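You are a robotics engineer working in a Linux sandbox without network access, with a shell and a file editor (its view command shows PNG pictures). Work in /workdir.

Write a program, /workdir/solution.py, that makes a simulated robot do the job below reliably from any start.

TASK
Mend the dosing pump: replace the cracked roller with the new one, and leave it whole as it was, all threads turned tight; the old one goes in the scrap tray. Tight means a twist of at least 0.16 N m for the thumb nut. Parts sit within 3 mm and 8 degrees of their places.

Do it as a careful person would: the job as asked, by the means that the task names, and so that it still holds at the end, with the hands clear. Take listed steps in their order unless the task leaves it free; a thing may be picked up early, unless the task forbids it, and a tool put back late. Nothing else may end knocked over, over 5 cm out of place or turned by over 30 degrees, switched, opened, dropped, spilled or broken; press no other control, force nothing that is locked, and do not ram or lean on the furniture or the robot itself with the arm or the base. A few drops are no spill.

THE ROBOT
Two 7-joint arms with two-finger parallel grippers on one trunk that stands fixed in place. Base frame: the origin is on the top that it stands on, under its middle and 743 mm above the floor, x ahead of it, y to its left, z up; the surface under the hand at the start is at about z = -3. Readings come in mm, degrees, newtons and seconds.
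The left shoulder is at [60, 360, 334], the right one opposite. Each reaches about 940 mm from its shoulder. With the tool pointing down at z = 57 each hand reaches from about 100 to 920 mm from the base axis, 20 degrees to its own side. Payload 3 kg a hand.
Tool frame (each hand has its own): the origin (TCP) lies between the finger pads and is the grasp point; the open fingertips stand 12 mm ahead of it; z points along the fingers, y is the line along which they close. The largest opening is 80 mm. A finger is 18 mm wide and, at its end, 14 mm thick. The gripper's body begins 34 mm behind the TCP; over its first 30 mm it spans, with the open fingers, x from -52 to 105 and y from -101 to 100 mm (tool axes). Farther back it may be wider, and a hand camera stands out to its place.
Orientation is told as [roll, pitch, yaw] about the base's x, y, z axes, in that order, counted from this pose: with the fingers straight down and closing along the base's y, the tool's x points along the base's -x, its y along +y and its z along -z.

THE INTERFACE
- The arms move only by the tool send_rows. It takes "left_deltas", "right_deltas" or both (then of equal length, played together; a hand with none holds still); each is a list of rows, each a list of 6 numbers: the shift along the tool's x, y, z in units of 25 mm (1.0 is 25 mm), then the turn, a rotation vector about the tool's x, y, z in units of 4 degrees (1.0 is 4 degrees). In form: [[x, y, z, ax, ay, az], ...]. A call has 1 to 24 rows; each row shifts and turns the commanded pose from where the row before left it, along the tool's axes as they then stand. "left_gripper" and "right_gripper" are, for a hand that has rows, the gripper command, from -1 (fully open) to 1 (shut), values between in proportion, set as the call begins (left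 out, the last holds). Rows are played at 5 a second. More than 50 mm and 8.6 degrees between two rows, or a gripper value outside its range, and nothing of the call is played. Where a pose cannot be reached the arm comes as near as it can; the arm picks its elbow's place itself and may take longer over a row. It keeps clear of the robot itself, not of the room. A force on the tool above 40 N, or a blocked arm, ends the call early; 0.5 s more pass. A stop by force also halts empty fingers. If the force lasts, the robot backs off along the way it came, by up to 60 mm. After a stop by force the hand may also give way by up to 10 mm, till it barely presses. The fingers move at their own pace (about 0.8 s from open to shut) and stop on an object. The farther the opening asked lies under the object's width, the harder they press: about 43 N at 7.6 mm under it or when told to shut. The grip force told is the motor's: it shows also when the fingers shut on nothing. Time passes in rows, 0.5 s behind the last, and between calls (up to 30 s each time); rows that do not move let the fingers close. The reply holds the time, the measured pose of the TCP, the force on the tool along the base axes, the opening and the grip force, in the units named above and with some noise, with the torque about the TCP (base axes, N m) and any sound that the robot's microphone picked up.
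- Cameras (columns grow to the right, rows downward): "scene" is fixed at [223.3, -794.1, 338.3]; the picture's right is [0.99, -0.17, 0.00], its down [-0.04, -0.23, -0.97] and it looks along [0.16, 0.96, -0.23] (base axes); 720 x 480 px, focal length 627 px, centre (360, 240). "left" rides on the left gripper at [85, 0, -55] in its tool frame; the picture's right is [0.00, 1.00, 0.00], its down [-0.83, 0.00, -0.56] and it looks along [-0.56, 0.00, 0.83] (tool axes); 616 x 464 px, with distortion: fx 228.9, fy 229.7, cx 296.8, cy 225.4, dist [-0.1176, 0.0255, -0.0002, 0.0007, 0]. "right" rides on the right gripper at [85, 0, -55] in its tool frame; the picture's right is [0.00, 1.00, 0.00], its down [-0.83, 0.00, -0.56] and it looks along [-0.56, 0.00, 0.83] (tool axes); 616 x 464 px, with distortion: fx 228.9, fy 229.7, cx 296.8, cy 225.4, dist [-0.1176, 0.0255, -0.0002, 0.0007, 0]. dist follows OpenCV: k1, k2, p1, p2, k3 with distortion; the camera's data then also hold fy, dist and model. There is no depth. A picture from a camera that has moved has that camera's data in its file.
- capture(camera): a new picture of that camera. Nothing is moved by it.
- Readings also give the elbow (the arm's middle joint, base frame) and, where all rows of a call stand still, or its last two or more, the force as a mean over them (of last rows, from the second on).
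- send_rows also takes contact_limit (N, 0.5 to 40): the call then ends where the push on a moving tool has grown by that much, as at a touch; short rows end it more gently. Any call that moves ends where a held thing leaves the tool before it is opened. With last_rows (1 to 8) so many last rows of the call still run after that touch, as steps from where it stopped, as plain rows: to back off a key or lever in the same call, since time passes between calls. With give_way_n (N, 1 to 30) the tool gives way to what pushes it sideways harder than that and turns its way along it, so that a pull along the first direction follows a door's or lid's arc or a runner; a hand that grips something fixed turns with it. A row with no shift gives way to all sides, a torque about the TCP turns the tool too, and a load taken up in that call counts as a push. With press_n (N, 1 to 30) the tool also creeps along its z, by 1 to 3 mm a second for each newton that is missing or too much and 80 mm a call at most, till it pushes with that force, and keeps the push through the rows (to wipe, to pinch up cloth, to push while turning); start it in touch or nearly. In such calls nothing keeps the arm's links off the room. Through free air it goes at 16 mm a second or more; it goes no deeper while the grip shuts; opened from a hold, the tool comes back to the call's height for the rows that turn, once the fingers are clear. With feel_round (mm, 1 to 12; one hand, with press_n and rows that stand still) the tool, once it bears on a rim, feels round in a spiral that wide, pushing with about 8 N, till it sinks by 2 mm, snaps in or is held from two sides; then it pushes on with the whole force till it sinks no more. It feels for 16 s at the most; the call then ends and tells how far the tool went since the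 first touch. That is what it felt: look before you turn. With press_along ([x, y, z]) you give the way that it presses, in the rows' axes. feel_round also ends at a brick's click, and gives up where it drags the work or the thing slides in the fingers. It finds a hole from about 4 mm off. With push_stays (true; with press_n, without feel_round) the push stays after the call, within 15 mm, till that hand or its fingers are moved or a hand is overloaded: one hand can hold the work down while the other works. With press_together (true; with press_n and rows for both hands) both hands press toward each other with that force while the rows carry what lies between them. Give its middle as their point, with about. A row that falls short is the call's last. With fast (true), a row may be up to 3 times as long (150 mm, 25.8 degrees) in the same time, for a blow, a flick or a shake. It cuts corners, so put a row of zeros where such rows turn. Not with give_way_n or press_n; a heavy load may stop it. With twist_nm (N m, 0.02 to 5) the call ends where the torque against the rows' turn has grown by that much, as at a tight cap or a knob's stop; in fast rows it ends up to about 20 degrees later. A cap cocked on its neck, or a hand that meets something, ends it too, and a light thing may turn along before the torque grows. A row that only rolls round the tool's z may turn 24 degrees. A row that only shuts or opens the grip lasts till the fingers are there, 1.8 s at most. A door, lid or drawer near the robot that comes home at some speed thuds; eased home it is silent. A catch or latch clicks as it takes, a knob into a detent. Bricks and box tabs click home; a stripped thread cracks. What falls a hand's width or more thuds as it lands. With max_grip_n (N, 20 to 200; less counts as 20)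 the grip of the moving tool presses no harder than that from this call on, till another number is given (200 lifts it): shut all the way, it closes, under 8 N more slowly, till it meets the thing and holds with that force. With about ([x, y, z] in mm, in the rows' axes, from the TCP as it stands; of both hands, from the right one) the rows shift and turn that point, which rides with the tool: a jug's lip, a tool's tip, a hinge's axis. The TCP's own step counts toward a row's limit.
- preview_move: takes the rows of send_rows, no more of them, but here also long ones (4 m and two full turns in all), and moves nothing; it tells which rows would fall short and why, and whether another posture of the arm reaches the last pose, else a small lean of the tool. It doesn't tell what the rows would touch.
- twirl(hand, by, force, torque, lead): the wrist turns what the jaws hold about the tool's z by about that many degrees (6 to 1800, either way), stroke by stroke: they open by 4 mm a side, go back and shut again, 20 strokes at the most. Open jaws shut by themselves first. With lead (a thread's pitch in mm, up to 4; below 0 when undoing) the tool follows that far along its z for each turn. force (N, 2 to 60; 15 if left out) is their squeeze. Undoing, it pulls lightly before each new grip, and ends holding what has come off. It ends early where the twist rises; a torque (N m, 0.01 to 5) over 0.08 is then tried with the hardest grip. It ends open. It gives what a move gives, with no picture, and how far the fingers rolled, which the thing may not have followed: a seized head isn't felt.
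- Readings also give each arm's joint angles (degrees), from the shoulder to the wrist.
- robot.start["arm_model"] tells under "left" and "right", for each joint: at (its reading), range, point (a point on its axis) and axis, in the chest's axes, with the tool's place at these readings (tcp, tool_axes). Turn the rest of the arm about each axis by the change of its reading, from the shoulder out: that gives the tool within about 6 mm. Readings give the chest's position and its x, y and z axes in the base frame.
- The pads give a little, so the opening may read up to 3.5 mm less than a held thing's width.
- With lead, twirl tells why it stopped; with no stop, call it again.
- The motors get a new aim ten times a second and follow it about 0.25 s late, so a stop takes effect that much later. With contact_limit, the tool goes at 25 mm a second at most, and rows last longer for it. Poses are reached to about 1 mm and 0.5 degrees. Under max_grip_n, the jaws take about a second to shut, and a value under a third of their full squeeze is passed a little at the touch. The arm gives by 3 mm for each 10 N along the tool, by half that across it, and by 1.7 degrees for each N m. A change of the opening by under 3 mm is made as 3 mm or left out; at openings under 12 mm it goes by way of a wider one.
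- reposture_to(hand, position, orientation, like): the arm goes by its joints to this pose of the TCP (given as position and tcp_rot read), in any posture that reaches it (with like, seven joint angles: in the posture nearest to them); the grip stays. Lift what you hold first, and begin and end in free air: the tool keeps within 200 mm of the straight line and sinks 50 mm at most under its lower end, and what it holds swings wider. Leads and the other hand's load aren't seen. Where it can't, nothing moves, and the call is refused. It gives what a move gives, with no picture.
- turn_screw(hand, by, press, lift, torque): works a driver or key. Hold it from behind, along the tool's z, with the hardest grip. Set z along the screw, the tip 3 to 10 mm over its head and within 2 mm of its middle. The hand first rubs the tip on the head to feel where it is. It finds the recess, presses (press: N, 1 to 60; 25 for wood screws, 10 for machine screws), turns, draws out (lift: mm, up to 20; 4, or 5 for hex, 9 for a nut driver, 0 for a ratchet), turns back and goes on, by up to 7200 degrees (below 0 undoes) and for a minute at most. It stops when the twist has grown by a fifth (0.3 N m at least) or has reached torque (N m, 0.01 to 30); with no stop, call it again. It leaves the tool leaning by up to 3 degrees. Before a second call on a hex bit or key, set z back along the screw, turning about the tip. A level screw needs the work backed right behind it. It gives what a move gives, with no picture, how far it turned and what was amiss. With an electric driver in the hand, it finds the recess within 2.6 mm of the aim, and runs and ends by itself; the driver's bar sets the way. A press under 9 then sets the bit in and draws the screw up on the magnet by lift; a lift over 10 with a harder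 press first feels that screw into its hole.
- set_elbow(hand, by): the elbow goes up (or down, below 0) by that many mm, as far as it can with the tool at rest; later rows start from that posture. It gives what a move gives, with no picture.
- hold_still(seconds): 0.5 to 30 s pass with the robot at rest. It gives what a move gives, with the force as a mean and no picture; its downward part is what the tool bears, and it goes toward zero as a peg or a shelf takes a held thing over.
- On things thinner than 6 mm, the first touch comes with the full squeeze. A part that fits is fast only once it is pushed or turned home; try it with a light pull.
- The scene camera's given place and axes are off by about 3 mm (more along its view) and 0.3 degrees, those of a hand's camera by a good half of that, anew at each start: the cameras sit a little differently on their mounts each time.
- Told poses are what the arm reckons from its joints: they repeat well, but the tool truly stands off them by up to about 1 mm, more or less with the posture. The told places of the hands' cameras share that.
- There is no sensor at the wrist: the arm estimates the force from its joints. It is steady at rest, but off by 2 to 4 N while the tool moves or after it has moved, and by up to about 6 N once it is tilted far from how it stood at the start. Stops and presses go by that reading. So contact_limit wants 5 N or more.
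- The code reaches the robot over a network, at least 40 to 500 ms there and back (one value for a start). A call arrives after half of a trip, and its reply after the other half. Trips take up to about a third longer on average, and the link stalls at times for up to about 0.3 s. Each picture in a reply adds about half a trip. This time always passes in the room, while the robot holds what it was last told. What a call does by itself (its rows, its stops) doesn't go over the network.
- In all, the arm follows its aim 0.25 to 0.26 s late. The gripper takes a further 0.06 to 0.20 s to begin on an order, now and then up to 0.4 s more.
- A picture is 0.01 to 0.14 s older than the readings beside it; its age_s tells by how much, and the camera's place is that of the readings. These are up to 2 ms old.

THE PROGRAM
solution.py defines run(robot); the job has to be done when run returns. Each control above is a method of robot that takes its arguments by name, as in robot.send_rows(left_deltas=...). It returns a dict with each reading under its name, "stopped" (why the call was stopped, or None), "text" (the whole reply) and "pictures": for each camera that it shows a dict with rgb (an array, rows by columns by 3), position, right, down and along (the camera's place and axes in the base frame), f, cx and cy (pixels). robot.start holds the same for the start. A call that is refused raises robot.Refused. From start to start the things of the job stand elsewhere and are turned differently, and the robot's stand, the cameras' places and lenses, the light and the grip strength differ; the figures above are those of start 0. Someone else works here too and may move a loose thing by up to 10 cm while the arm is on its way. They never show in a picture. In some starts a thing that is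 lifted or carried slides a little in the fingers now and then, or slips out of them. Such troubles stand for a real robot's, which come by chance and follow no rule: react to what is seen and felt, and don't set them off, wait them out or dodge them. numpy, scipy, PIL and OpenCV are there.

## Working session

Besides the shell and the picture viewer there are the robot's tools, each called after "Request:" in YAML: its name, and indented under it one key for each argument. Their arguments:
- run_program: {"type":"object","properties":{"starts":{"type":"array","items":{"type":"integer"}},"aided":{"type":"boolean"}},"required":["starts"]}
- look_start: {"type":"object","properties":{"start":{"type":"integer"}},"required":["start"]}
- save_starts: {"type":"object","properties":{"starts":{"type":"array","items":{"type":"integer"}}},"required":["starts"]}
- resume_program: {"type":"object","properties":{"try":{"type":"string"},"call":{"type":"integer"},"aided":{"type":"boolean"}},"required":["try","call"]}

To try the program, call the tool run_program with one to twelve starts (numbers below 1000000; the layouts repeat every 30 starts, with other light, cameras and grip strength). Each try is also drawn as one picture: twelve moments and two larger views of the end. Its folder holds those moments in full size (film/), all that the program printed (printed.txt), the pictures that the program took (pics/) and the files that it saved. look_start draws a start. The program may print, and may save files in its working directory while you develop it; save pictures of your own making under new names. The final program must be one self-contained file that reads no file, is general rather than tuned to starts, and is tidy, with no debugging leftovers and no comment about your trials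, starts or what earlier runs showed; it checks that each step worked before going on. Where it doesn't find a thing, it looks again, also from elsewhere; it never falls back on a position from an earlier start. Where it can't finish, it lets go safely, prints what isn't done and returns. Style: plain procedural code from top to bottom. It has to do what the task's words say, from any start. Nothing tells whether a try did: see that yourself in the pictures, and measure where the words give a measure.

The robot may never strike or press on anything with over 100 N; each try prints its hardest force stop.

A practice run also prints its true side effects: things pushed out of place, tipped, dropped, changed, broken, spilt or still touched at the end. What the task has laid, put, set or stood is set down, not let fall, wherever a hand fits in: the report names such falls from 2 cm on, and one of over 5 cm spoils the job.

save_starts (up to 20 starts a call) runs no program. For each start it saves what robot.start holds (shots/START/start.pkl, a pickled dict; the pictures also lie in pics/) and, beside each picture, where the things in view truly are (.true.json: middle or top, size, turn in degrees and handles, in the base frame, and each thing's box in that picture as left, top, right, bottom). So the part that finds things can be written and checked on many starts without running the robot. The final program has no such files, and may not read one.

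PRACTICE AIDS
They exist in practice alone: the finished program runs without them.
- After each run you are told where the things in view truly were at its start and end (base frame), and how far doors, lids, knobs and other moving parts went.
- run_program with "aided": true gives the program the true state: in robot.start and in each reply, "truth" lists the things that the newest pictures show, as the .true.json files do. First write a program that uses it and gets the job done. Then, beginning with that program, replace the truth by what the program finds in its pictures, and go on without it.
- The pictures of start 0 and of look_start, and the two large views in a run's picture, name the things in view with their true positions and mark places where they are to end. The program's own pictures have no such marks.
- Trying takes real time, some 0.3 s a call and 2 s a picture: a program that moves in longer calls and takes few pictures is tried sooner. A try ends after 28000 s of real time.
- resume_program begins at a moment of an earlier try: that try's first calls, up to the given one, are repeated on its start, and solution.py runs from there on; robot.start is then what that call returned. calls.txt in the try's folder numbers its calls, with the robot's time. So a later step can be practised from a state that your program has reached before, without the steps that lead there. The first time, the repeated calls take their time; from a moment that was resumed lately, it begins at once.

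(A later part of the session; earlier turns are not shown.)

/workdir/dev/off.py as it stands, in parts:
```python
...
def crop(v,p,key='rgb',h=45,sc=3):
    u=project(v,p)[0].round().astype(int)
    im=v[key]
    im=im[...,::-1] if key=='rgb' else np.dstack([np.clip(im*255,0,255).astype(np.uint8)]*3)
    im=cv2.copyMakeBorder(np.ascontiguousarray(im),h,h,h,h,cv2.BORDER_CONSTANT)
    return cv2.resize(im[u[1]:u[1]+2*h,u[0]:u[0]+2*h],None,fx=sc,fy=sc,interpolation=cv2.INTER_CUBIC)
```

Request:
run_program:
  starts: [250,251,252,253,254,255,256,257,258,259]
  aided: false

```text
start 250: the program ran to its end; ended at 1001 s after 410 calls; force stops 0; side effects: none; picture: runs/062_start250/film.png
truly, at the start (base frame, mm): new roller middle [263.0, 232.0, 1.0], turned 125.0 degrees; pump roller middle [373.0, -42.0, 52.0], turned -86.0 degrees; pump roller middle [371.0, -11.0, 52.0], turned -86.0 degrees; rotor plate middle [359.0, -28.0, 69.0], turned -86.0 degrees; thumb nut middle [363.0, -27.0, 82.0], turned -86.0 degrees; pump cover middle [363.0, -27.0, 75.0], turned -86.0 degrees; cracked roller middle [345.0, -29.0, 52.0], turned -86.0 degrees; scrap top [381.0, -307.0, -5.0], turned -89.0 degrees; leaflet middle [577.0, -89.0, 132.0], turned -86.0 degrees; scrap tray middle [381.0, -307.0, 5.0], turned -89.0 degrees
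truly, at the end (base frame, mm): new roller middle [345.0, -29.0, 52.0], turned -98.0 degrees; pump roller middle [373.0, -42.0, 52.0], turned -86.0 degrees; pump roller middle [371.0, -11.0, 52.0], turned -86.0 degrees; rotor plate middle [359.0, -28.0, 69.0], turned -86.0 degrees; thumb nut middle [363.0, -27.0, 82.0], turned -160.0 degrees; pump cover middle [363.0, -27.0, 75.0], turned -86.0 degrees; cracked roller middle [382.0, -308.0, 5.0], turned -91.0 degrees; scrap top [381.0, -307.0, -5.0], turned -89.0 degrees; leaflet middle [577.0, -89.0, 132.0], turned -86.0 degrees; scrap tray middle [381.0, -307.0, 5.0], turned -89.0 degrees
The pump is mended.

start 251: the program ran to its end; ended at 811 s after 379 calls; force stops 0; side effects: none; picture: runs/062_start251/film.png
truly, at the start (base frame, mm): new roller middle [401.0, 151.0, 8.0], turned 134.0 degrees; pump roller middle [293.0, 80.0, 58.0], turned -92.0 degrees; pump roller middle [293.0, 111.0, 58.0], turned -92.0 degrees; rotor plate middle [280.0, 96.0, 76.0], turned -92.0 degrees; thumb nut middle [284.0, 96.0, 88.0], turned -92.0 degrees; pump cover middle [284.0, 96.0, 82.0], turned -92.0 degrees; cracked roller middle [267.0, 96.0, 58.0], turned -92.0 degrees; scrap top [276.0, -184.0, 2.0], turned -95.0 degrees; leaflet middle [590.0, 22.0, 122.0], turned -77.0 degrees
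truly, at the end (base frame, mm): new roller middle [267.0, 96.0, 58.0], turned 133.0 degrees; pump roller middle [293.0, 80.0, 58.0], turned -92.0 degrees; pump roller middle [293.0, 111.0, 58.0], turned -92.0 degrees; rotor plate middle [280.0, 96.0, 76.0], turned -92.0 degrees; thumb nut middle [284.0, 96.0, 88.0], turned -84.0 degrees; pump cover middle [284.0, 96.0, 82.0], turned -93.0 degrees; cracked roller middle [272.0, -184.0, 12.0], turned -88.0 degrees; scrap top [276.0, -184.0, 2.0], turned -95.0 degrees; leaflet middle [590.0, 22.0, 122.0], turned -77.0 degrees; scrap tray middle [276.0, -184.0, 12.0], turned -95.0 degrees
The pump is mended.

start 252: the program ran to its end; ended at 891 s after 446 calls; force stops 0; side effects: none; picture: runs/062_start252/film.png
truly, at the start (base frame, mm): new roller middle [147.0, 118.0, 5.0], turned 95.0 degrees; pump roller middle [284.0, 103.0, 56.0], turned -87.0 degrees; pump roller middle [282.0, 134.0, 56.0], turned -87.0 degrees; rotor plate middle [269.0, 118.0, 73.0], turned -87.0 degrees; thumb nut middle [274.0, 118.0, 86.0], turned -87.0 degrees; pump cover middle [274.0, 118.0, 79.0], turned -87.0 degrees; cracked roller middle [256.0, 117.0, 56.0], turned -87.0 degrees; scrap top [290.0, -162.0, -1.0], turned -90.0 degrees; leaflet middle [559.0, 53.0, 127.0], turned -68.0 degrees; scrap tray middle [290.0, -162.0, 8.0], turned -90.0 degrees
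truly, at the end (base frame, mm): new roller middle [256.0, 117.0, 56.0], turned 105.0 degrees; pump roller middle [284.0, 103.0, 56.0], turned -87.0 degrees; pump roller middle [282.0, 134.0, 56.0], turned -87.0 degrees; rotor plate middle [270.0, 117.0, 73.0], turned -87.0 degrees; thumb nut middle [274.0, 118.0, 86.0], turned -28.0 degrees; pump cover middle [274.0, 118.0, 79.0], turned -84.0 degrees; cracked roller middle [287.0, -161.0, 9.0], turned -91.0 degrees; scrap top [290.0, -162.0, -1.0], turned -90.0 degrees; leaflet middle [559.0, 53.0, 127.0], turned -68.0 degrees; scrap tray middle [290.0, -162.0, 8.0], turned -90.0 degrees
The pump is mended.

start 253: the program ran to its end; ended at 1033 s after 517 calls; force stops 0; side effects: none; picture: runs/062_start253/film.png
truly, at the start (base frame, mm): new roller middle [217.0, 103.0, 7.0], turned 57.0 degrees; pump roller middle [366.0, 118.0, 57.0], turned -93.0 degrees; pump roller middle [368.0, 148.0, 57.0], turned -93.0 degrees; rotor plate middle [353.0, 134.0, 75.0], turned -93.0 degrees; thumb nut middle [358.0, 134.0, 88.0], turned -93.0 degrees; pump cover middle [358.0, 134.0, 81.0], turned -93.0 degrees; cracked roller middle [340.0, 135.0, 57.0], turned -93.0 degrees; scrap top [342.0, -146.0, 0.0], turned -96.0 degrees; leaflet middle [696.0, 114.0, 126.0], turned -94.0 degrees; scrap tray middle [342.0, -146.0, 10.0], turned -96.0 degrees
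truly, at the end (base frame, mm): new roller middle [340.0, 135.0, 57.0], turned 40.0 degrees; pump roller middle [366.0, 118.0, 57.0], turned -93.0 degrees; pump roller middle [368.0, 148.0, 57.0], turned -93.0 degrees; rotor plate middle [354.0, 134.0, 75.0], turned -93.0 degrees; thumb nut middle [358.0, 134.0, 88.0], turned -153.0 degrees; pump cover middle [358.0, 134.0, 81.0], turned -94.0 degrees; cracked roller middle [341.0, -146.0, 11.0], turned -90.0 degrees; scrap top [342.0, -146.0, 0.0], turned -96.0 degrees; leaflet middle [696.0, 114.0, 126.0], turned -94.0 degrees; scrap tray middle [342.0, -146.0, 10.0], turned -96.0 degrees
Trying again: the thumb nut has slipped out of the fingers.
Trying again: the fingers have met something on the way to the thumb nut.
Trying again: the thumb nut has slipped out of the fingers.
The pump is mended.

start 254: the program ran to its end; ended at 951 s after 432 calls; force stops 0; side effects: none; picture: runs/062_start254/film.png
truly, at the start (base frame, mm): new roller middle [363.0, 312.0, 7.0], turned -153.0 degrees; pump roller middle [354.0, 14.0, 61.0], turned -96.0 degrees; rotor plate middle [338.0, 0.0, 80.0], turned -96.0 degrees; thumb nut middle [343.0, -1.0, 93.0], turned -96.0 degrees; pump cover middle [343.0, -1.0, 86.0], turned -96.0 degrees; cracked roller middle [324.0, 1.0, 61.0], turned -96.0 degrees; leaflet middle [568.0, 26.0, 130.0], turned -113.0 degrees; scrap tray middle [312.0, -279.0, 10.0], turned -99.0 degrees
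truly, at the end (base frame, mm): new roller middle [324.0, 1.0, 61.0], turned -173.0 degrees; pump roller middle [350.0, -18.0, 61.0], turned -96.0 degrees; pump roller middle [354.0, 14.0, 61.0], turned -96.0 degrees; rotor plate middle [339.0, 0.0, 80.0], turned -96.0 degrees; thumb nut middle [343.0, -1.0, 93.0], turned 27.0 degrees; pump cover middle [343.0, -1.0, 86.0], turned -96.0 degrees; cracked roller middle [313.0, -279.0, 11.0], turned -90.0 degrees; scrap top [312.0, -279.0, 0.0], turned -99.0 degrees; leaflet middle [568.0, 26.0, 130.0], turned -113.0 degrees; scrap tray middle [312.0, -279.0, 10.0], turned -99.0 degrees
The pump is mended.

start 255: the program ran to its end; ended at 861 s after 452 calls; force stops 0; side effects: none; picture: runs/062_start255/film.png
truly, at the start (base frame, mm): new roller middle [267.0, -36.0, 7.0], turned 20.0 degrees; pump roller middle [326.0, 42.0, 58.0], turned -93.0 degrees; pump roller middle [327.0, 75.0, 58.0], turned -93.0 degrees; rotor plate middle [312.0, 59.0, 77.0], turned -93.0 degrees; thumb nut middle [317.0, 59.0, 91.0], turned -93.0 degrees; pump cover middle [317.0, 59.0, 83.0], turned -93.0 degrees; cracked roller middle [298.0, 60.0, 58.0], turned -93.0 degrees; scrap top [305.0, -221.0, -2.0], turned -96.0 degrees; leaflet middle [582.0, 125.0, 137.0], turned -82.0 degrees; scrap tray middle [305.0, -221.0, 7.0], turned -96.0 degrees
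truly, at the end (base frame, mm): new roller middle [298.0, 60.0, 58.0], turned 99.0 degrees; pump roller middle [326.0, 42.0, 58.0], turned -93.0 degrees; pump roller middle [327.0, 75.0, 58.0], turned -93.0 degrees; rotor plate middle [313.0, 59.0, 77.0], turned -93.0 degrees; thumb nut middle [317.0, 59.0, 91.0], turned -69.0 degrees; pump cover middle [317.0, 59.0, 83.0], turned -94.0 degrees; cracked roller middle [304.0, -222.0, 9.0], turned -90.0 degrees; scrap top [305.0, -221.0, -2.0], turned -96.0 degrees; leaflet middle [582.0, 125.0, 137.0], turned -82.0 degrees; scrap tray middle [305.0, -221.0, 7.0], turned -96.0 degrees
Trying again: the rotor plate doesn't go onto its seat.
The pump is mended.

start 256: the program ran to its end; ended at 919 s after 452 calls; force stops 0; side effects: none; picture: runs/062_start256/film.png
truly, at the start (base frame, mm): new roller middle [214.0, 144.0, 10.0], turned -96.0 degrees; pump roller middle [314.0, -35.0, 63.0], turned -94.0 degrees; pump roller middle [317.0, -3.0, 63.0], turned -94.0 degrees; rotor plate middle [302.0, -18.0, 82.0], turned -94.0 degrees; thumb nut middle [306.0, -18.0, 95.0], turned -94.0 degrees; pump cover middle [306.0, -18.0, 88.0], turned -94.0 degrees; cracked roller middle [288.0, -17.0, 63.0], turned -94.0 degrees; scrap top [286.0, -297.0, 4.0], turned -97.0 degrees; leaflet middle [559.0, -160.0, 137.0], turned -106.0 degrees; scrap tray middle [286.0, -297.0, 13.0], turned -97.0 degrees
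truly, at the end (base frame, mm): new roller middle [288.0, -16.0, 63.0], turned 38.0 degrees; pump roller middle [314.0, -35.0, 63.0], turned -94.0 degrees; pump roller middle [317.0, -3.0, 63.0], turned -94.0 degrees; rotor plate middle [302.0, -18.0, 82.0], turned -94.0 degrees; thumb nut middle [306.0, -18.0, 95.0], turned -6.0 degrees; pump cover middle [306.0, -18.0, 88.0], turned -94.0 degrees; cracked roller middle [286.0, -297.0, 14.0], turned -90.0 degrees; scrap top [286.0, -297.0, 4.0], turned -97.0 degrees; leaflet middle [559.0, -160.0, 137.0], turned -106.0 degrees; scrap tray middle [286.0, -297.0, 13.0], turned -97.0 degrees
Trying again: the fingers have missed the new roller.
The pump is mended.

start 257: the program ran to its end; ended at 793 s after 396 calls; force stops 0; side effects: none; picture: runs/062_start257/film.png
truly, at the start (base frame, mm): new roller middle [265.0, 188.0, 8.0], turned -91.0 degrees; pump roller middle [354.0, 130.0, 60.0], turned -96.0 degrees; rotor plate middle [339.0, 115.0, 78.0], turned -96.0 degrees; thumb nut middle [343.0, 115.0, 91.0], turned -96.0 degrees; pump cover middle [343.0, 115.0, 84.0], turned -96.0 degrees; cracked roller middle [325.0, 117.0, 60.0], turned -96.0 degrees; scrap top [313.0, -163.0, 1.0], turned -99.0 degrees; leaflet middle [614.0, 165.0, 127.0], turned -116.0 degrees; scrap tray middle [313.0, -163.0, 11.0], turned -99.0 degrees
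truly, at the end (base frame, mm): new roller middle [326.0, 117.0, 60.0], turned -96.0 degrees; pump roller middle [351.0, 98.0, 60.0], turned -96.0 degrees; pump roller middle [354.0, 130.0, 60.0], turned -96.0 degrees; rotor plate middle [339.0, 115.0, 78.0], turned -95.0 degrees; thumb nut middle [343.0, 115.0, 91.0], turned -80.0 degrees; pump cover middle [343.0, 115.0, 84.0], turned -98.0 degrees; cracked roller middle [314.0, -164.0, 12.0], turned -91.0 degrees; scrap top [313.0, -163.0, 1.0], turned -99.0 degrees; leaflet middle [614.0, 165.0, 127.0], turned -116.0 degrees; scrap tray middle [313.0, -163.0, 11.0], turned -99.0 degrees
The pump is mended.

start 258: the program ran to its end; ended at 969 s after 378 calls; force stops 1, the hardest at 40 N; side effects: none; picture: runs/062_start258/film.png
truly, at the start (base frame, mm): new roller middle [214.0, 258.0, 1.0], turned 30.0 degrees; pump roller middle [262.0, 117.0, 52.0], turned -83.0 degrees; pump roller middle [259.0, 148.0, 52.0], turned -83.0 degrees; rotor plate middle [247.0, 131.0, 70.0], turned -83.0 degrees; thumb nut middle [252.0, 132.0, 83.0], turned -83.0 degrees; pump cover middle [252.0, 132.0, 76.0], turned -83.0 degrees; cracked roller middle [234.0, 130.0, 52.0], turned -83.0 degrees; scrap top [283.0, -147.0, -5.0], turned -86.0 degrees; leaflet middle [475.0, 160.0, 117.0], turned -86.0 degrees; scrap tray middle [283.0, -147.0, 4.0], turned -86.0 degrees
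truly, at the end (base frame, mm): new roller middle [234.0, 130.0, 52.0], turned -99.0 degrees; pump roller middle [262.0, 117.0, 52.0], turned -83.0 degrees; pump roller middle [259.0, 148.0, 52.0], turned -83.0 degrees; rotor plate middle [247.0, 132.0, 70.0], turned -83.0 degrees; thumb nut middle [252.0, 132.0, 83.0], turned 13.0 degrees; pump cover middle [252.0, 132.0, 76.0], turned -84.0 degrees; cracked roller middle [283.0, -146.0, 5.0], turned -90.0 degrees; scrap top [283.0, -147.0, -5.0], turned -86.0 degrees; leaflet middle [475.0, 160.0, 117.0], turned -86.0 degrees; scrap tray middle [283.0, -147.0, 4.0], turned -86.0 degrees
The pump is mended.

start 259: the program ran to its end; ended at 919 s after 413 calls; force stops 0; side effects: none; picture: runs/062_start259/film.png
truly, at the start (base frame, mm): new roller middle [287.0, 298.0, 3.0], turned 80.0 degrees; pump roller middle [375.0, -1.0, 57.0], turned -83.0 degrees; pump roller middle [371.0, 31.0, 57.0], turned -83.0 degrees; rotor plate middle [359.0, 13.0, 76.0], turned -83.0 degrees; thumb nut middle [363.0, 14.0, 89.0], turned -83.0 degrees; pump cover middle [363.0, 14.0, 82.0], turned -83.0 degrees; cracked roller middle [345.0, 12.0, 57.0], turned -83.0 degrees; scrap top [396.0, -264.0, -4.0], turned -86.0 degrees; leaflet middle [613.0, -20.0, 128.0], turned -72.0 degrees; scrap tray middle [396.0, -264.0, 6.0], turned -86.0 degrees
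truly, at the end (base frame, mm): new roller middle [345.0, 12.0, 57.0], turned -156.0 degrees; pump roller middle [375.0, -1.0, 57.0], turned -83.0 degrees; pump roller middle [371.0, 31.0, 57.0], turned -83.0 degrees; rotor plate middle [359.0, 13.0, 76.0], turned -83.0 degrees; thumb nut middle [363.0, 14.0, 89.0], turned -52.0 degrees; pump cover middle [363.0, 14.0, 82.0], turned -83.0 degrees; cracked roller middle [395.0, -264.0, 7.0], turned -89.0 degrees; scrap top [396.0, -264.0, -4.0], turned -86.0 degrees; leaflet middle [613.0, -20.0, 128.0], turned -72.0 degrees; scrap tray middle [396.0, -264.0, 6.0], turned -86.0 degrees
The pump is mended.
```

```bash
cd /workdir/runs; python - <<'EOF'
from PIL import Image
m=Image.new('RGB',(1800,900))
for i in range(10):
    im=Image.open(f'062_start{250+i}/film.png').crop((20,600,620,1000)).resize((450,300)); m.paste(im,(450*(i%4),300*(i//4)))
m.save('/tmp/ends062.png')
EOF
cmp /workdir/solution.py /workdir/dev/final_v3.py && echo same
```

```text
same
```

View /tmp/ends062.png

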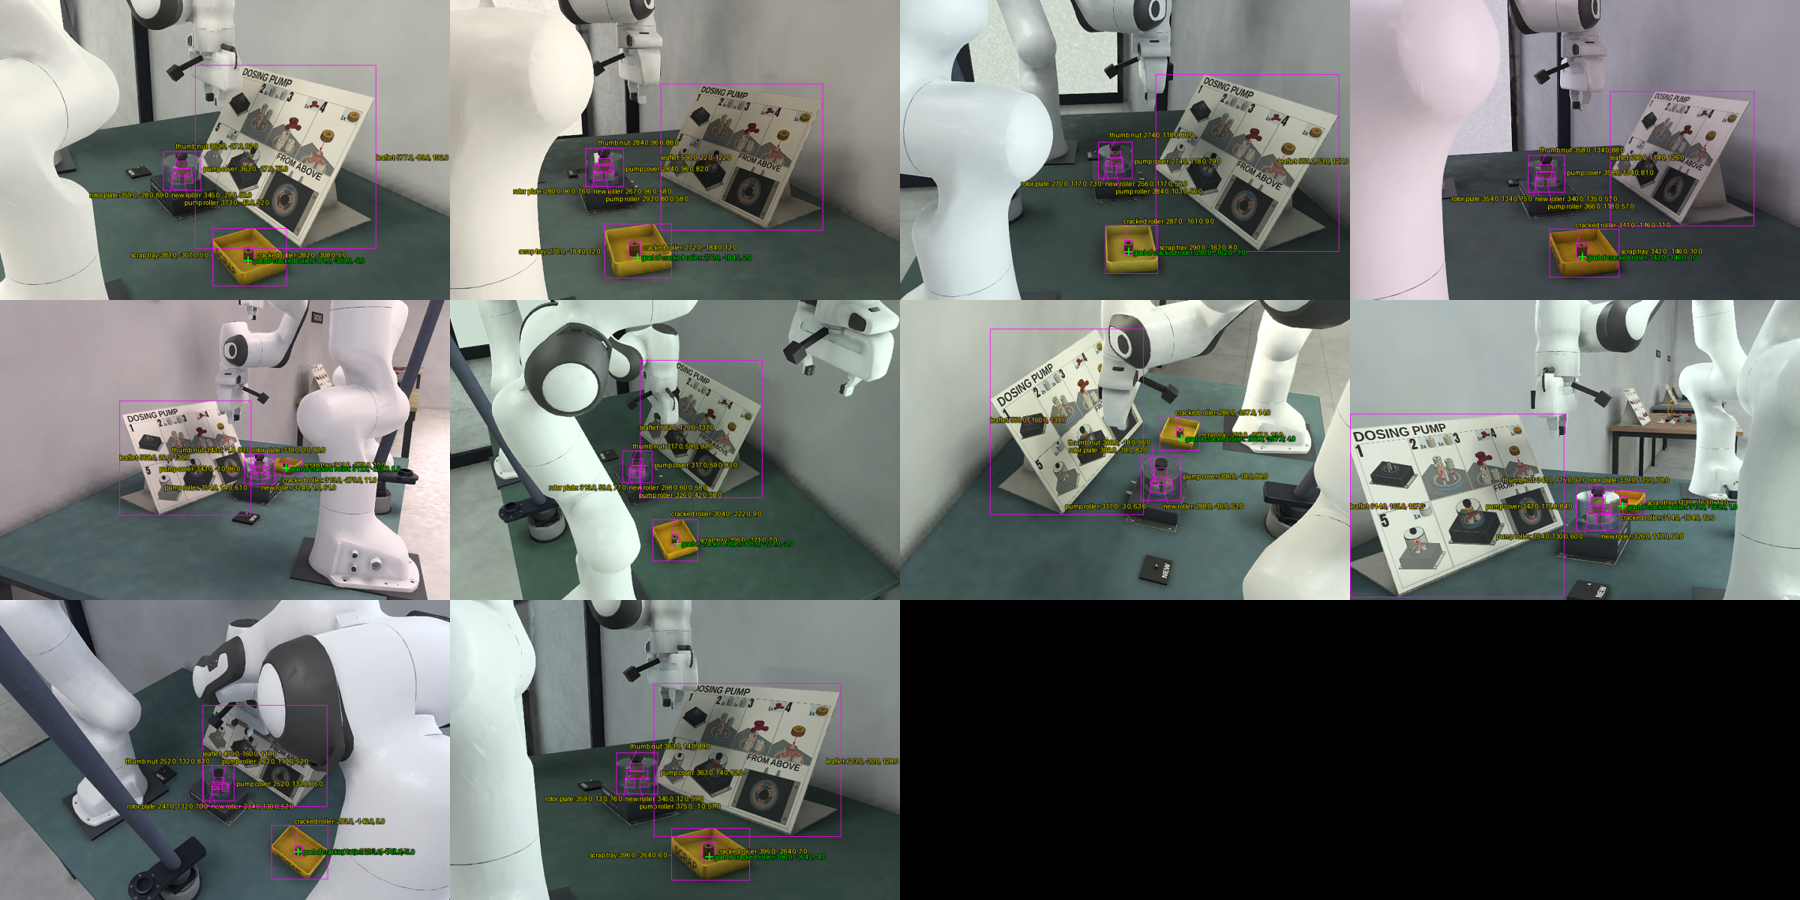

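Request:
run_program:
  starts: [240,241,242,243,244,245,246,247,248,249]
  aided: false

```text
start 240: the program ran to its end; ended at 850 s after 353 calls; force stops 0; side effects: none; picture: runs/063_start240/film.png
truly, at the start (base frame, mm): new roller middle [164.0, 63.0, 8.0], turned -17.0 degrees; pump roller middle [370.0, 84.0, 61.0], turned -94.0 degrees; pump roller middle [373.0, 116.0, 61.0], turned -94.0 degrees; rotor plate middle [358.0, 101.0, 79.0], turned -94.0 degrees; thumb nut middle [362.0, 101.0, 93.0], turned -94.0 degrees; pump cover middle [362.0, 101.0, 86.0], turned -94.0 degrees; cracked roller middle [344.0, 102.0, 61.0], turned -94.0 degrees; scrap top [341.0, -178.0, 1.0], turned -97.0 degrees; leaflet middle [631.0, 137.0, 132.0], turned -78.0 degrees; scrap tray middle [341.0, -178.0, 10.0], turned -97.0 degrees
truly, at the end (base frame, mm): new roller middle [344.0, 103.0, 61.0], turned -19.0 degrees; pump roller middle [370.0, 84.0, 61.0], turned -94.0 degrees; pump roller middle [373.0, 116.0, 61.0], turned -94.0 degrees; rotor plate middle [358.0, 101.0, 79.0], turned -94.0 degrees; thumb nut middle [362.0, 101.0, 93.0], turned -179.0 degrees; pump cover middle [362.0, 101.0, 86.0], turned -95.0 degrees; cracked roller middle [341.0, -178.0, 12.0], turned -91.0 degrees; scrap top [341.0, -178.0, 1.0], turned -97.0 degrees; leaflet middle [631.0, 137.0, 132.0], turned -78.0 degrees; scrap tray middle [341.0, -178.0, 10.0], turned -97.0 degrees
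The pump is mended.

start 241: the program ran to its end; ended at 1137 s after 473 calls; force stops 0; side effects: none; picture: runs/063_start241/film.png
truly, at the start (base frame, mm): new roller middle [257.0, 141.0, 6.0], turned 3.0 degrees; pump roller middle [375.0, 74.0, 56.0], turned -92.0 degrees; pump roller middle [376.0, 104.0, 56.0], turned -92.0 degrees; rotor plate middle [362.0, 90.0, 74.0], turned -92.0 degrees; thumb nut middle [367.0, 89.0, 86.0], turned -92.0 degrees; pump cover middle [367.0, 89.0, 80.0], turned -92.0 degrees; cracked roller middle [349.0, 90.0, 56.0], turned -92.0 degrees; scrap top [356.0, -190.0, -1.0], turned -95.0 degrees; leaflet middle [670.0, 35.0, 119.0], turned -102.0 degrees; scrap tray middle [356.0, -190.0, 9.0], turned -95.0 degrees
truly, at the end (base frame, mm): new roller middle [349.0, 90.0, 56.0], turned -134.0 degrees; pump roller middle [375.0, 74.0, 56.0], turned -92.0 degrees; pump roller middle [376.0, 105.0, 56.0], turned -92.0 degrees; rotor plate middle [363.0, 90.0, 74.0], turned -92.0 degrees; thumb nut middle [367.0, 89.0, 86.0], turned -21.0 degrees; pump cover middle [367.0, 89.0, 80.0], turned -92.0 degrees; cracked roller middle [357.0, -191.0, 9.0], turned -91.0 degrees; scrap top [356.0, -190.0, -1.0], turned -95.0 degrees; leaflet middle [670.0, 35.0, 119.0], turned -102.0 degrees; scrap tray middle [356.0, -190.0, 9.0], turned -95.0 degrees
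Trying again: the new roller has slipped out of the fingers.
Trying again: the fingers have met something on the way to the thumb nut.
The pump is mended.

start 242: the program ran to its end; ended at 1120 s after 457 calls; force stops 0; side effects: none; picture: runs/063_start242/film.png
truly, at the start (base frame, mm): new roller middle [392.0, 70.0, 4.0], turned -98.0 degrees; pump roller middle [316.0, 9.0, 55.0], turned -95.0 degrees; pump roller middle [319.0, 40.0, 55.0], turned -95.0 degrees; rotor plate middle [304.0, 26.0, 73.0], turned -95.0 degrees; thumb nut middle [309.0, 25.0, 86.0], turned -95.0 degrees; pump cover middle [309.0, 25.0, 79.0], turned -95.0 degrees; cracked roller middle [291.0, 27.0, 55.0], turned -95.0 degrees; scrap top [282.0, -253.0, -2.0], turned -98.0 degrees; leaflet middle [549.0, 52.0, 121.0], turned -84.0 degrees
truly, at the end (base frame, mm): new roller middle [291.0, 27.0, 55.0], turned -35.0 degrees; pump roller middle [316.0, 9.0, 55.0], turned -95.0 degrees; pump roller middle [319.0, 40.0, 55.0], turned -95.0 degrees; rotor plate middle [305.0, 26.0, 73.0], turned -95.0 degrees; thumb nut middle [309.0, 25.0, 86.0], turned -116.0 degrees; pump cover middle [309.0, 25.0, 79.0], turned -96.0 degrees; cracked roller middle [281.0, -254.0, 9.0], turned -90.0 degrees; scrap top [282.0, -253.0, -2.0], turned -98.0 degrees; leaflet middle [549.0, 52.0, 121.0], turned -84.0 degrees; scrap tray middle [282.0, -253.0, 8.0], turned -98.0 degrees
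The pump is mended.

start 243: the program ran to its end; ended at 1055 s after 530 calls; force stops 0; side effects: none; picture: runs/063_start243/film.png
truly, at the start (base frame, mm): new roller middle [371.0, 185.0, 8.0], turned 39.0 degrees; pump roller middle [336.0, 70.0, 62.0], turned -97.0 degrees; rotor plate middle [320.0, 55.0, 81.0], turned -97.0 degrees; thumb nut middle [324.0, 55.0, 95.0], turned -97.0 degrees; pump cover middle [324.0, 55.0, 87.0], turned -97.0 degrees; cracked roller middle [305.0, 57.0, 62.0], turned -97.0 degrees; scrap top [292.0, -223.0, 1.0], turned -100.0 degrees; leaflet middle [584.0, 52.0, 141.0], turned -113.0 degrees
truly, at the end (base frame, mm): new roller middle [306.0, 57.0, 62.0], turned -171.0 degrees; pump roller middle [332.0, 38.0, 62.0], turned -97.0 degrees; pump roller middle [336.0, 70.0, 62.0], turned -97.0 degrees; rotor plate middle [320.0, 56.0, 81.0], turned -97.0 degrees; thumb nut middle [324.0, 55.0, 95.0], turned 99.0 degrees; pump cover middle [324.0, 55.0, 87.0], turned -97.0 degrees; cracked roller middle [290.0, -224.0, 12.0], turned -104.0 degrees; scrap top [292.0, -223.0, 1.0], turned -100.0 degrees; leaflet middle [584.0, 52.0, 141.0], turned -113.0 degrees; scrap tray middle [292.0, -223.0, 11.0], turned -100.0 degrees
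Trying again: the thumb nut has slipped out of the fingers.
Trying again: the thumb nut has slipped out of the fingers.
Trying again: the new roller has slipped out of the fingers.
The pump is mended.

start 244: the program ran to its end; ended at 735 s after 363 calls; force stops 0; side effects: none; picture: runs/063_start244/film.png
truly, at the start (base frame, mm): new roller middle [398.0, 304.0, 1.0], turned 160.0 degrees; pump roller middle [348.0, 49.0, 54.0], turned -88.0 degrees; pump roller middle [347.0, 81.0, 54.0], turned -88.0 degrees; rotor plate middle [334.0, 65.0, 73.0], turned -88.0 degrees; thumb nut middle [338.0, 65.0, 86.0], turned -88.0 degrees; pump cover middle [338.0, 65.0, 79.0], turned -88.0 degrees; cracked roller middle [320.0, 64.0, 54.0], turned -88.0 degrees; scrap top [347.0, -215.0, -5.0], turned -91.0 degrees; leaflet middle [627.0, 101.0, 118.0], turned -107.0 degrees
truly, at the end (base frame, mm): new roller middle [320.0, 65.0, 54.0], turned 164.0 degrees; pump roller middle [348.0, 49.0, 54.0], turned -88.0 degrees; pump roller middle [347.0, 81.0, 54.0], turned -88.0 degrees; rotor plate middle [334.0, 64.0, 73.0], turned -88.0 degrees; thumb nut middle [338.0, 65.0, 86.0], turned -145.0 degrees; pump cover middle [338.0, 65.0, 79.0], turned -89.0 degrees; cracked roller middle [349.0, -213.0, 5.0], turned -90.0 degrees; scrap top [347.0, -215.0, -5.0], turned -91.0 degrees; leaflet middle [627.0, 101.0, 118.0], turned -107.0 degrees; scrap tray middle [347.0, -215.0, 5.0], turned -91.0 degrees
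The pump is mended.

start 245: the program ran to its end; ended at 776 s after 350 calls; force stops 0; side effects: none; picture: runs/063_start245/film.png
truly, at the start (base frame, mm): new roller middle [329.0, 138.0, 7.0], turned -149.0 degrees; pump roller middle [330.0, 26.0, 57.0], turned -96.0 degrees; rotor plate middle [315.0, 12.0, 75.0], turned -96.0 degrees; thumb nut middle [320.0, 12.0, 88.0], turned -96.0 degrees; pump cover middle [320.0, 12.0, 81.0], turned -96.0 degrees; cracked roller middle [302.0, 14.0, 57.0], turned -96.0 degrees; scrap top [289.0, -266.0, 1.0], turned -99.0 degrees; leaflet middle [533.0, -97.0, 130.0], turned -100.0 degrees
truly, at the end (base frame, mm): new roller middle [302.0, 14.0, 57.0], turned -111.0 degrees; pump roller middle [327.0, -4.0, 57.0], turned -96.0 degrees; pump roller middle [330.0, 26.0, 57.0], turned -96.0 degrees; rotor plate middle [316.0, 12.0, 75.0], turned -96.0 degrees; thumb nut middle [320.0, 12.0, 88.0], turned -44.0 degrees; pump cover middle [320.0, 12.0, 81.0], turned -99.0 degrees; cracked roller middle [289.0, -267.0, 11.0], turned -90.0 degrees; scrap top [289.0, -266.0, 1.0], turned -99.0 degrees; leaflet middle [533.0, -97.0, 130.0], turned -100.0 degrees; scrap tray middle [289.0, -266.0, 10.0], turned -99.0 degrees
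The pump is mended.

start 246: the program ran to its end; ended at 734 s after 355 calls; force stops 0; side effects: none; picture: runs/063_start246/film.png
truly, at the start (base frame, mm): new roller middle [274.0, 348.0, 3.0], turned -98.0 degrees; pump roller middle [339.0, 89.0, 53.0], turned -97.0 degrees; pump roller middle [342.0, 119.0, 53.0], turned -97.0 degrees; rotor plate middle [327.0, 105.0, 71.0], turned -97.0 degrees; thumb nut middle [332.0, 105.0, 84.0], turned -97.0 degrees; pump cover middle [332.0, 105.0, 77.0], turned -97.0 degrees; cracked roller middle [314.0, 107.0, 53.0], turned -97.0 degrees; leaflet middle [544.0, -25.0, 127.0], turned -111.0 degrees
truly, at the end (base frame, mm): new roller middle [314.0, 107.0, 53.0], turned -109.0 degrees; pump roller middle [339.0, 89.0, 53.0], turned -97.0 degrees; pump roller middle [342.0, 119.0, 53.0], turned -97.0 degrees; rotor plate middle [328.0, 106.0, 71.0], turned -97.0 degrees; thumb nut middle [332.0, 105.0, 84.0], turned -12.0 degrees; pump cover middle [332.0, 105.0, 77.0], turned -97.0 degrees; cracked roller middle [295.0, -172.0, 7.0], turned -89.0 degrees; scrap top [298.0, -173.0, -4.0], turned -100.0 degrees; leaflet middle [544.0, -25.0, 127.0], turned -111.0 degrees; scrap tray middle [298.0, -173.0, 6.0], turned -100.0 degrees
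The pump is mended.

start 247: the program ran to its end; ended at 762 s after 377 calls; force stops 0; side effects: none; picture: runs/063_start247/film.png
truly, at the start (base frame, mm): pump roller middle [292.0, 48.0, 55.0], turned -85.0 degrees; pump roller middle [290.0, 79.0, 55.0], turned -85.0 degrees; rotor plate middle [278.0, 62.0, 73.0], turned -85.0 degrees; thumb nut middle [282.0, 62.0, 86.0], turned -85.0 degrees; pump cover middle [282.0, 62.0, 79.0], turned -85.0 degrees; cracked roller middle [264.0, 61.0, 55.0], turned -85.0 degrees; scrap top [307.0, -217.0, -2.0], turned -88.0 degrees; leaflet middle [550.0, 40.0, 132.0], turned -65.0 degrees
truly, at the end (base frame, mm): new roller middle [265.0, 61.0, 55.0], turned 67.0 degrees; pump roller middle [292.0, 48.0, 55.0], turned -85.0 degrees; pump roller middle [290.0, 79.0, 55.0], turned -85.0 degrees; rotor plate middle [278.0, 62.0, 73.0], turned -85.0 degrees; thumb nut middle [282.0, 62.0, 86.0], turned -14.0 degrees; pump cover middle [282.0, 62.0, 79.0], turned -84.0 degrees; cracked roller middle [306.0, -216.0, 9.0], turned -89.0 degrees; scrap top [307.0, -216.0, -2.0], turned -88.0 degrees; leaflet middle [550.0, 40.0, 132.0], turned -65.0 degrees; scrap tray middle [307.0, -216.0, 8.0], turned -88.0 degrees
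The pump is mended.

start 248: the program ran to its end; ended at 985 s after 457 calls; force stops 0; side effects: none; picture: runs/063_start248/film.png
truly, at the start (base frame, mm): new roller middle [459.0, 396.0, 5.0], turned 101.0 degrees; pump roller middle [336.0, 95.0, 57.0], turned -92.0 degrees; pump roller middle [337.0, 126.0, 57.0], turned -92.0 degrees; rotor plate middle [323.0, 111.0, 74.0], turned -92.0 degrees; thumb nut middle [328.0, 111.0, 88.0], turned -92.0 degrees; pump cover middle [328.0, 111.0, 81.0], turned -92.0 degrees; cracked roller middle [309.0, 112.0, 57.0], turned -92.0 degrees; scrap top [317.0, -169.0, -1.0], turned -95.0 degrees; leaflet middle [567.0, 134.0, 128.0], turned -86.0 degrees
truly, at the end (base frame, mm): new roller middle [310.0, 112.0, 57.0], turned 25.0 degrees; pump roller middle [336.0, 95.0, 57.0], turned -92.0 degrees; pump roller middle [337.0, 126.0, 57.0], turned -92.0 degrees; rotor plate middle [323.0, 112.0, 74.0], turned -92.0 degrees; thumb nut middle [328.0, 111.0, 88.0], turned -132.0 degrees; pump cover middle [328.0, 111.0, 81.0], turned -92.0 degrees; cracked roller middle [317.0, -169.0, 9.0], turned -91.0 degrees; scrap top [317.0, -169.0, -1.0], turned -95.0 degrees; leaflet middle [567.0, 134.0, 128.0], turned -86.0 degrees; scrap tray middle [317.0, -169.0, 8.0], turned -95.0 degrees
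The pump is mended.

start 249: the program ran to its end; ended at 802 s after 350 calls; force stops 0; side effects: none; picture: runs/063_start249/film.png
truly, at the start (base frame, mm): new roller middle [462.0, -72.0, 3.0], turned 106.0 degrees; pump roller middle [383.0, 56.0, 55.0], turned -93.0 degrees; pump roller middle [385.0, 88.0, 55.0], turned -93.0 degrees; rotor plate middle [370.0, 73.0, 73.0], turned -93.0 degrees; thumb nut middle [375.0, 73.0, 86.0], turned -93.0 degrees; pump cover middle [375.0, 73.0, 79.0], turned -93.0 degrees; cracked roller middle [357.0, 74.0, 55.0], turned -93.0 degrees; scrap top [359.0, -207.0, -4.0], turned -96.0 degrees; leaflet middle [651.0, -73.0, 118.0], turned -103.0 degrees
truly, at the end (base frame, mm): new roller middle [357.0, 74.0, 55.0], turned 103.0 degrees; pump roller middle [383.0, 56.0, 55.0], turned -93.0 degrees; pump roller middle [385.0, 88.0, 55.0], turned -93.0 degrees; rotor plate middle [371.0, 73.0, 73.0], turned -93.0 degrees; thumb nut middle [375.0, 73.0, 86.0], turned 86.0 degrees; pump cover middle [375.0, 73.0, 79.0], turned -93.0 degrees; cracked roller middle [358.0, -206.0, 7.0], turned -90.0 degrees; scrap top [359.0, -207.0, -4.0], turned -96.0 degrees; leaflet middle [651.0, -73.0, 118.0], turned -103.0 degrees; scrap tray middle [359.0, -207.0, 5.0], turned -96.0 degrees
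The pump is mended.
```

```bash
cd /workdir/runs; grep -h "< twist_on_nut" 048_*/log.txt | awk '{printf "%s ", $3}'; echo; cmp /workdir/solution.py /workdir/dev/final_v3.py && echo same
```

```text
0.55 0.36 0.29 0.37 0.52 0.36 0.54 0.32 0.30 0.35 
same
```

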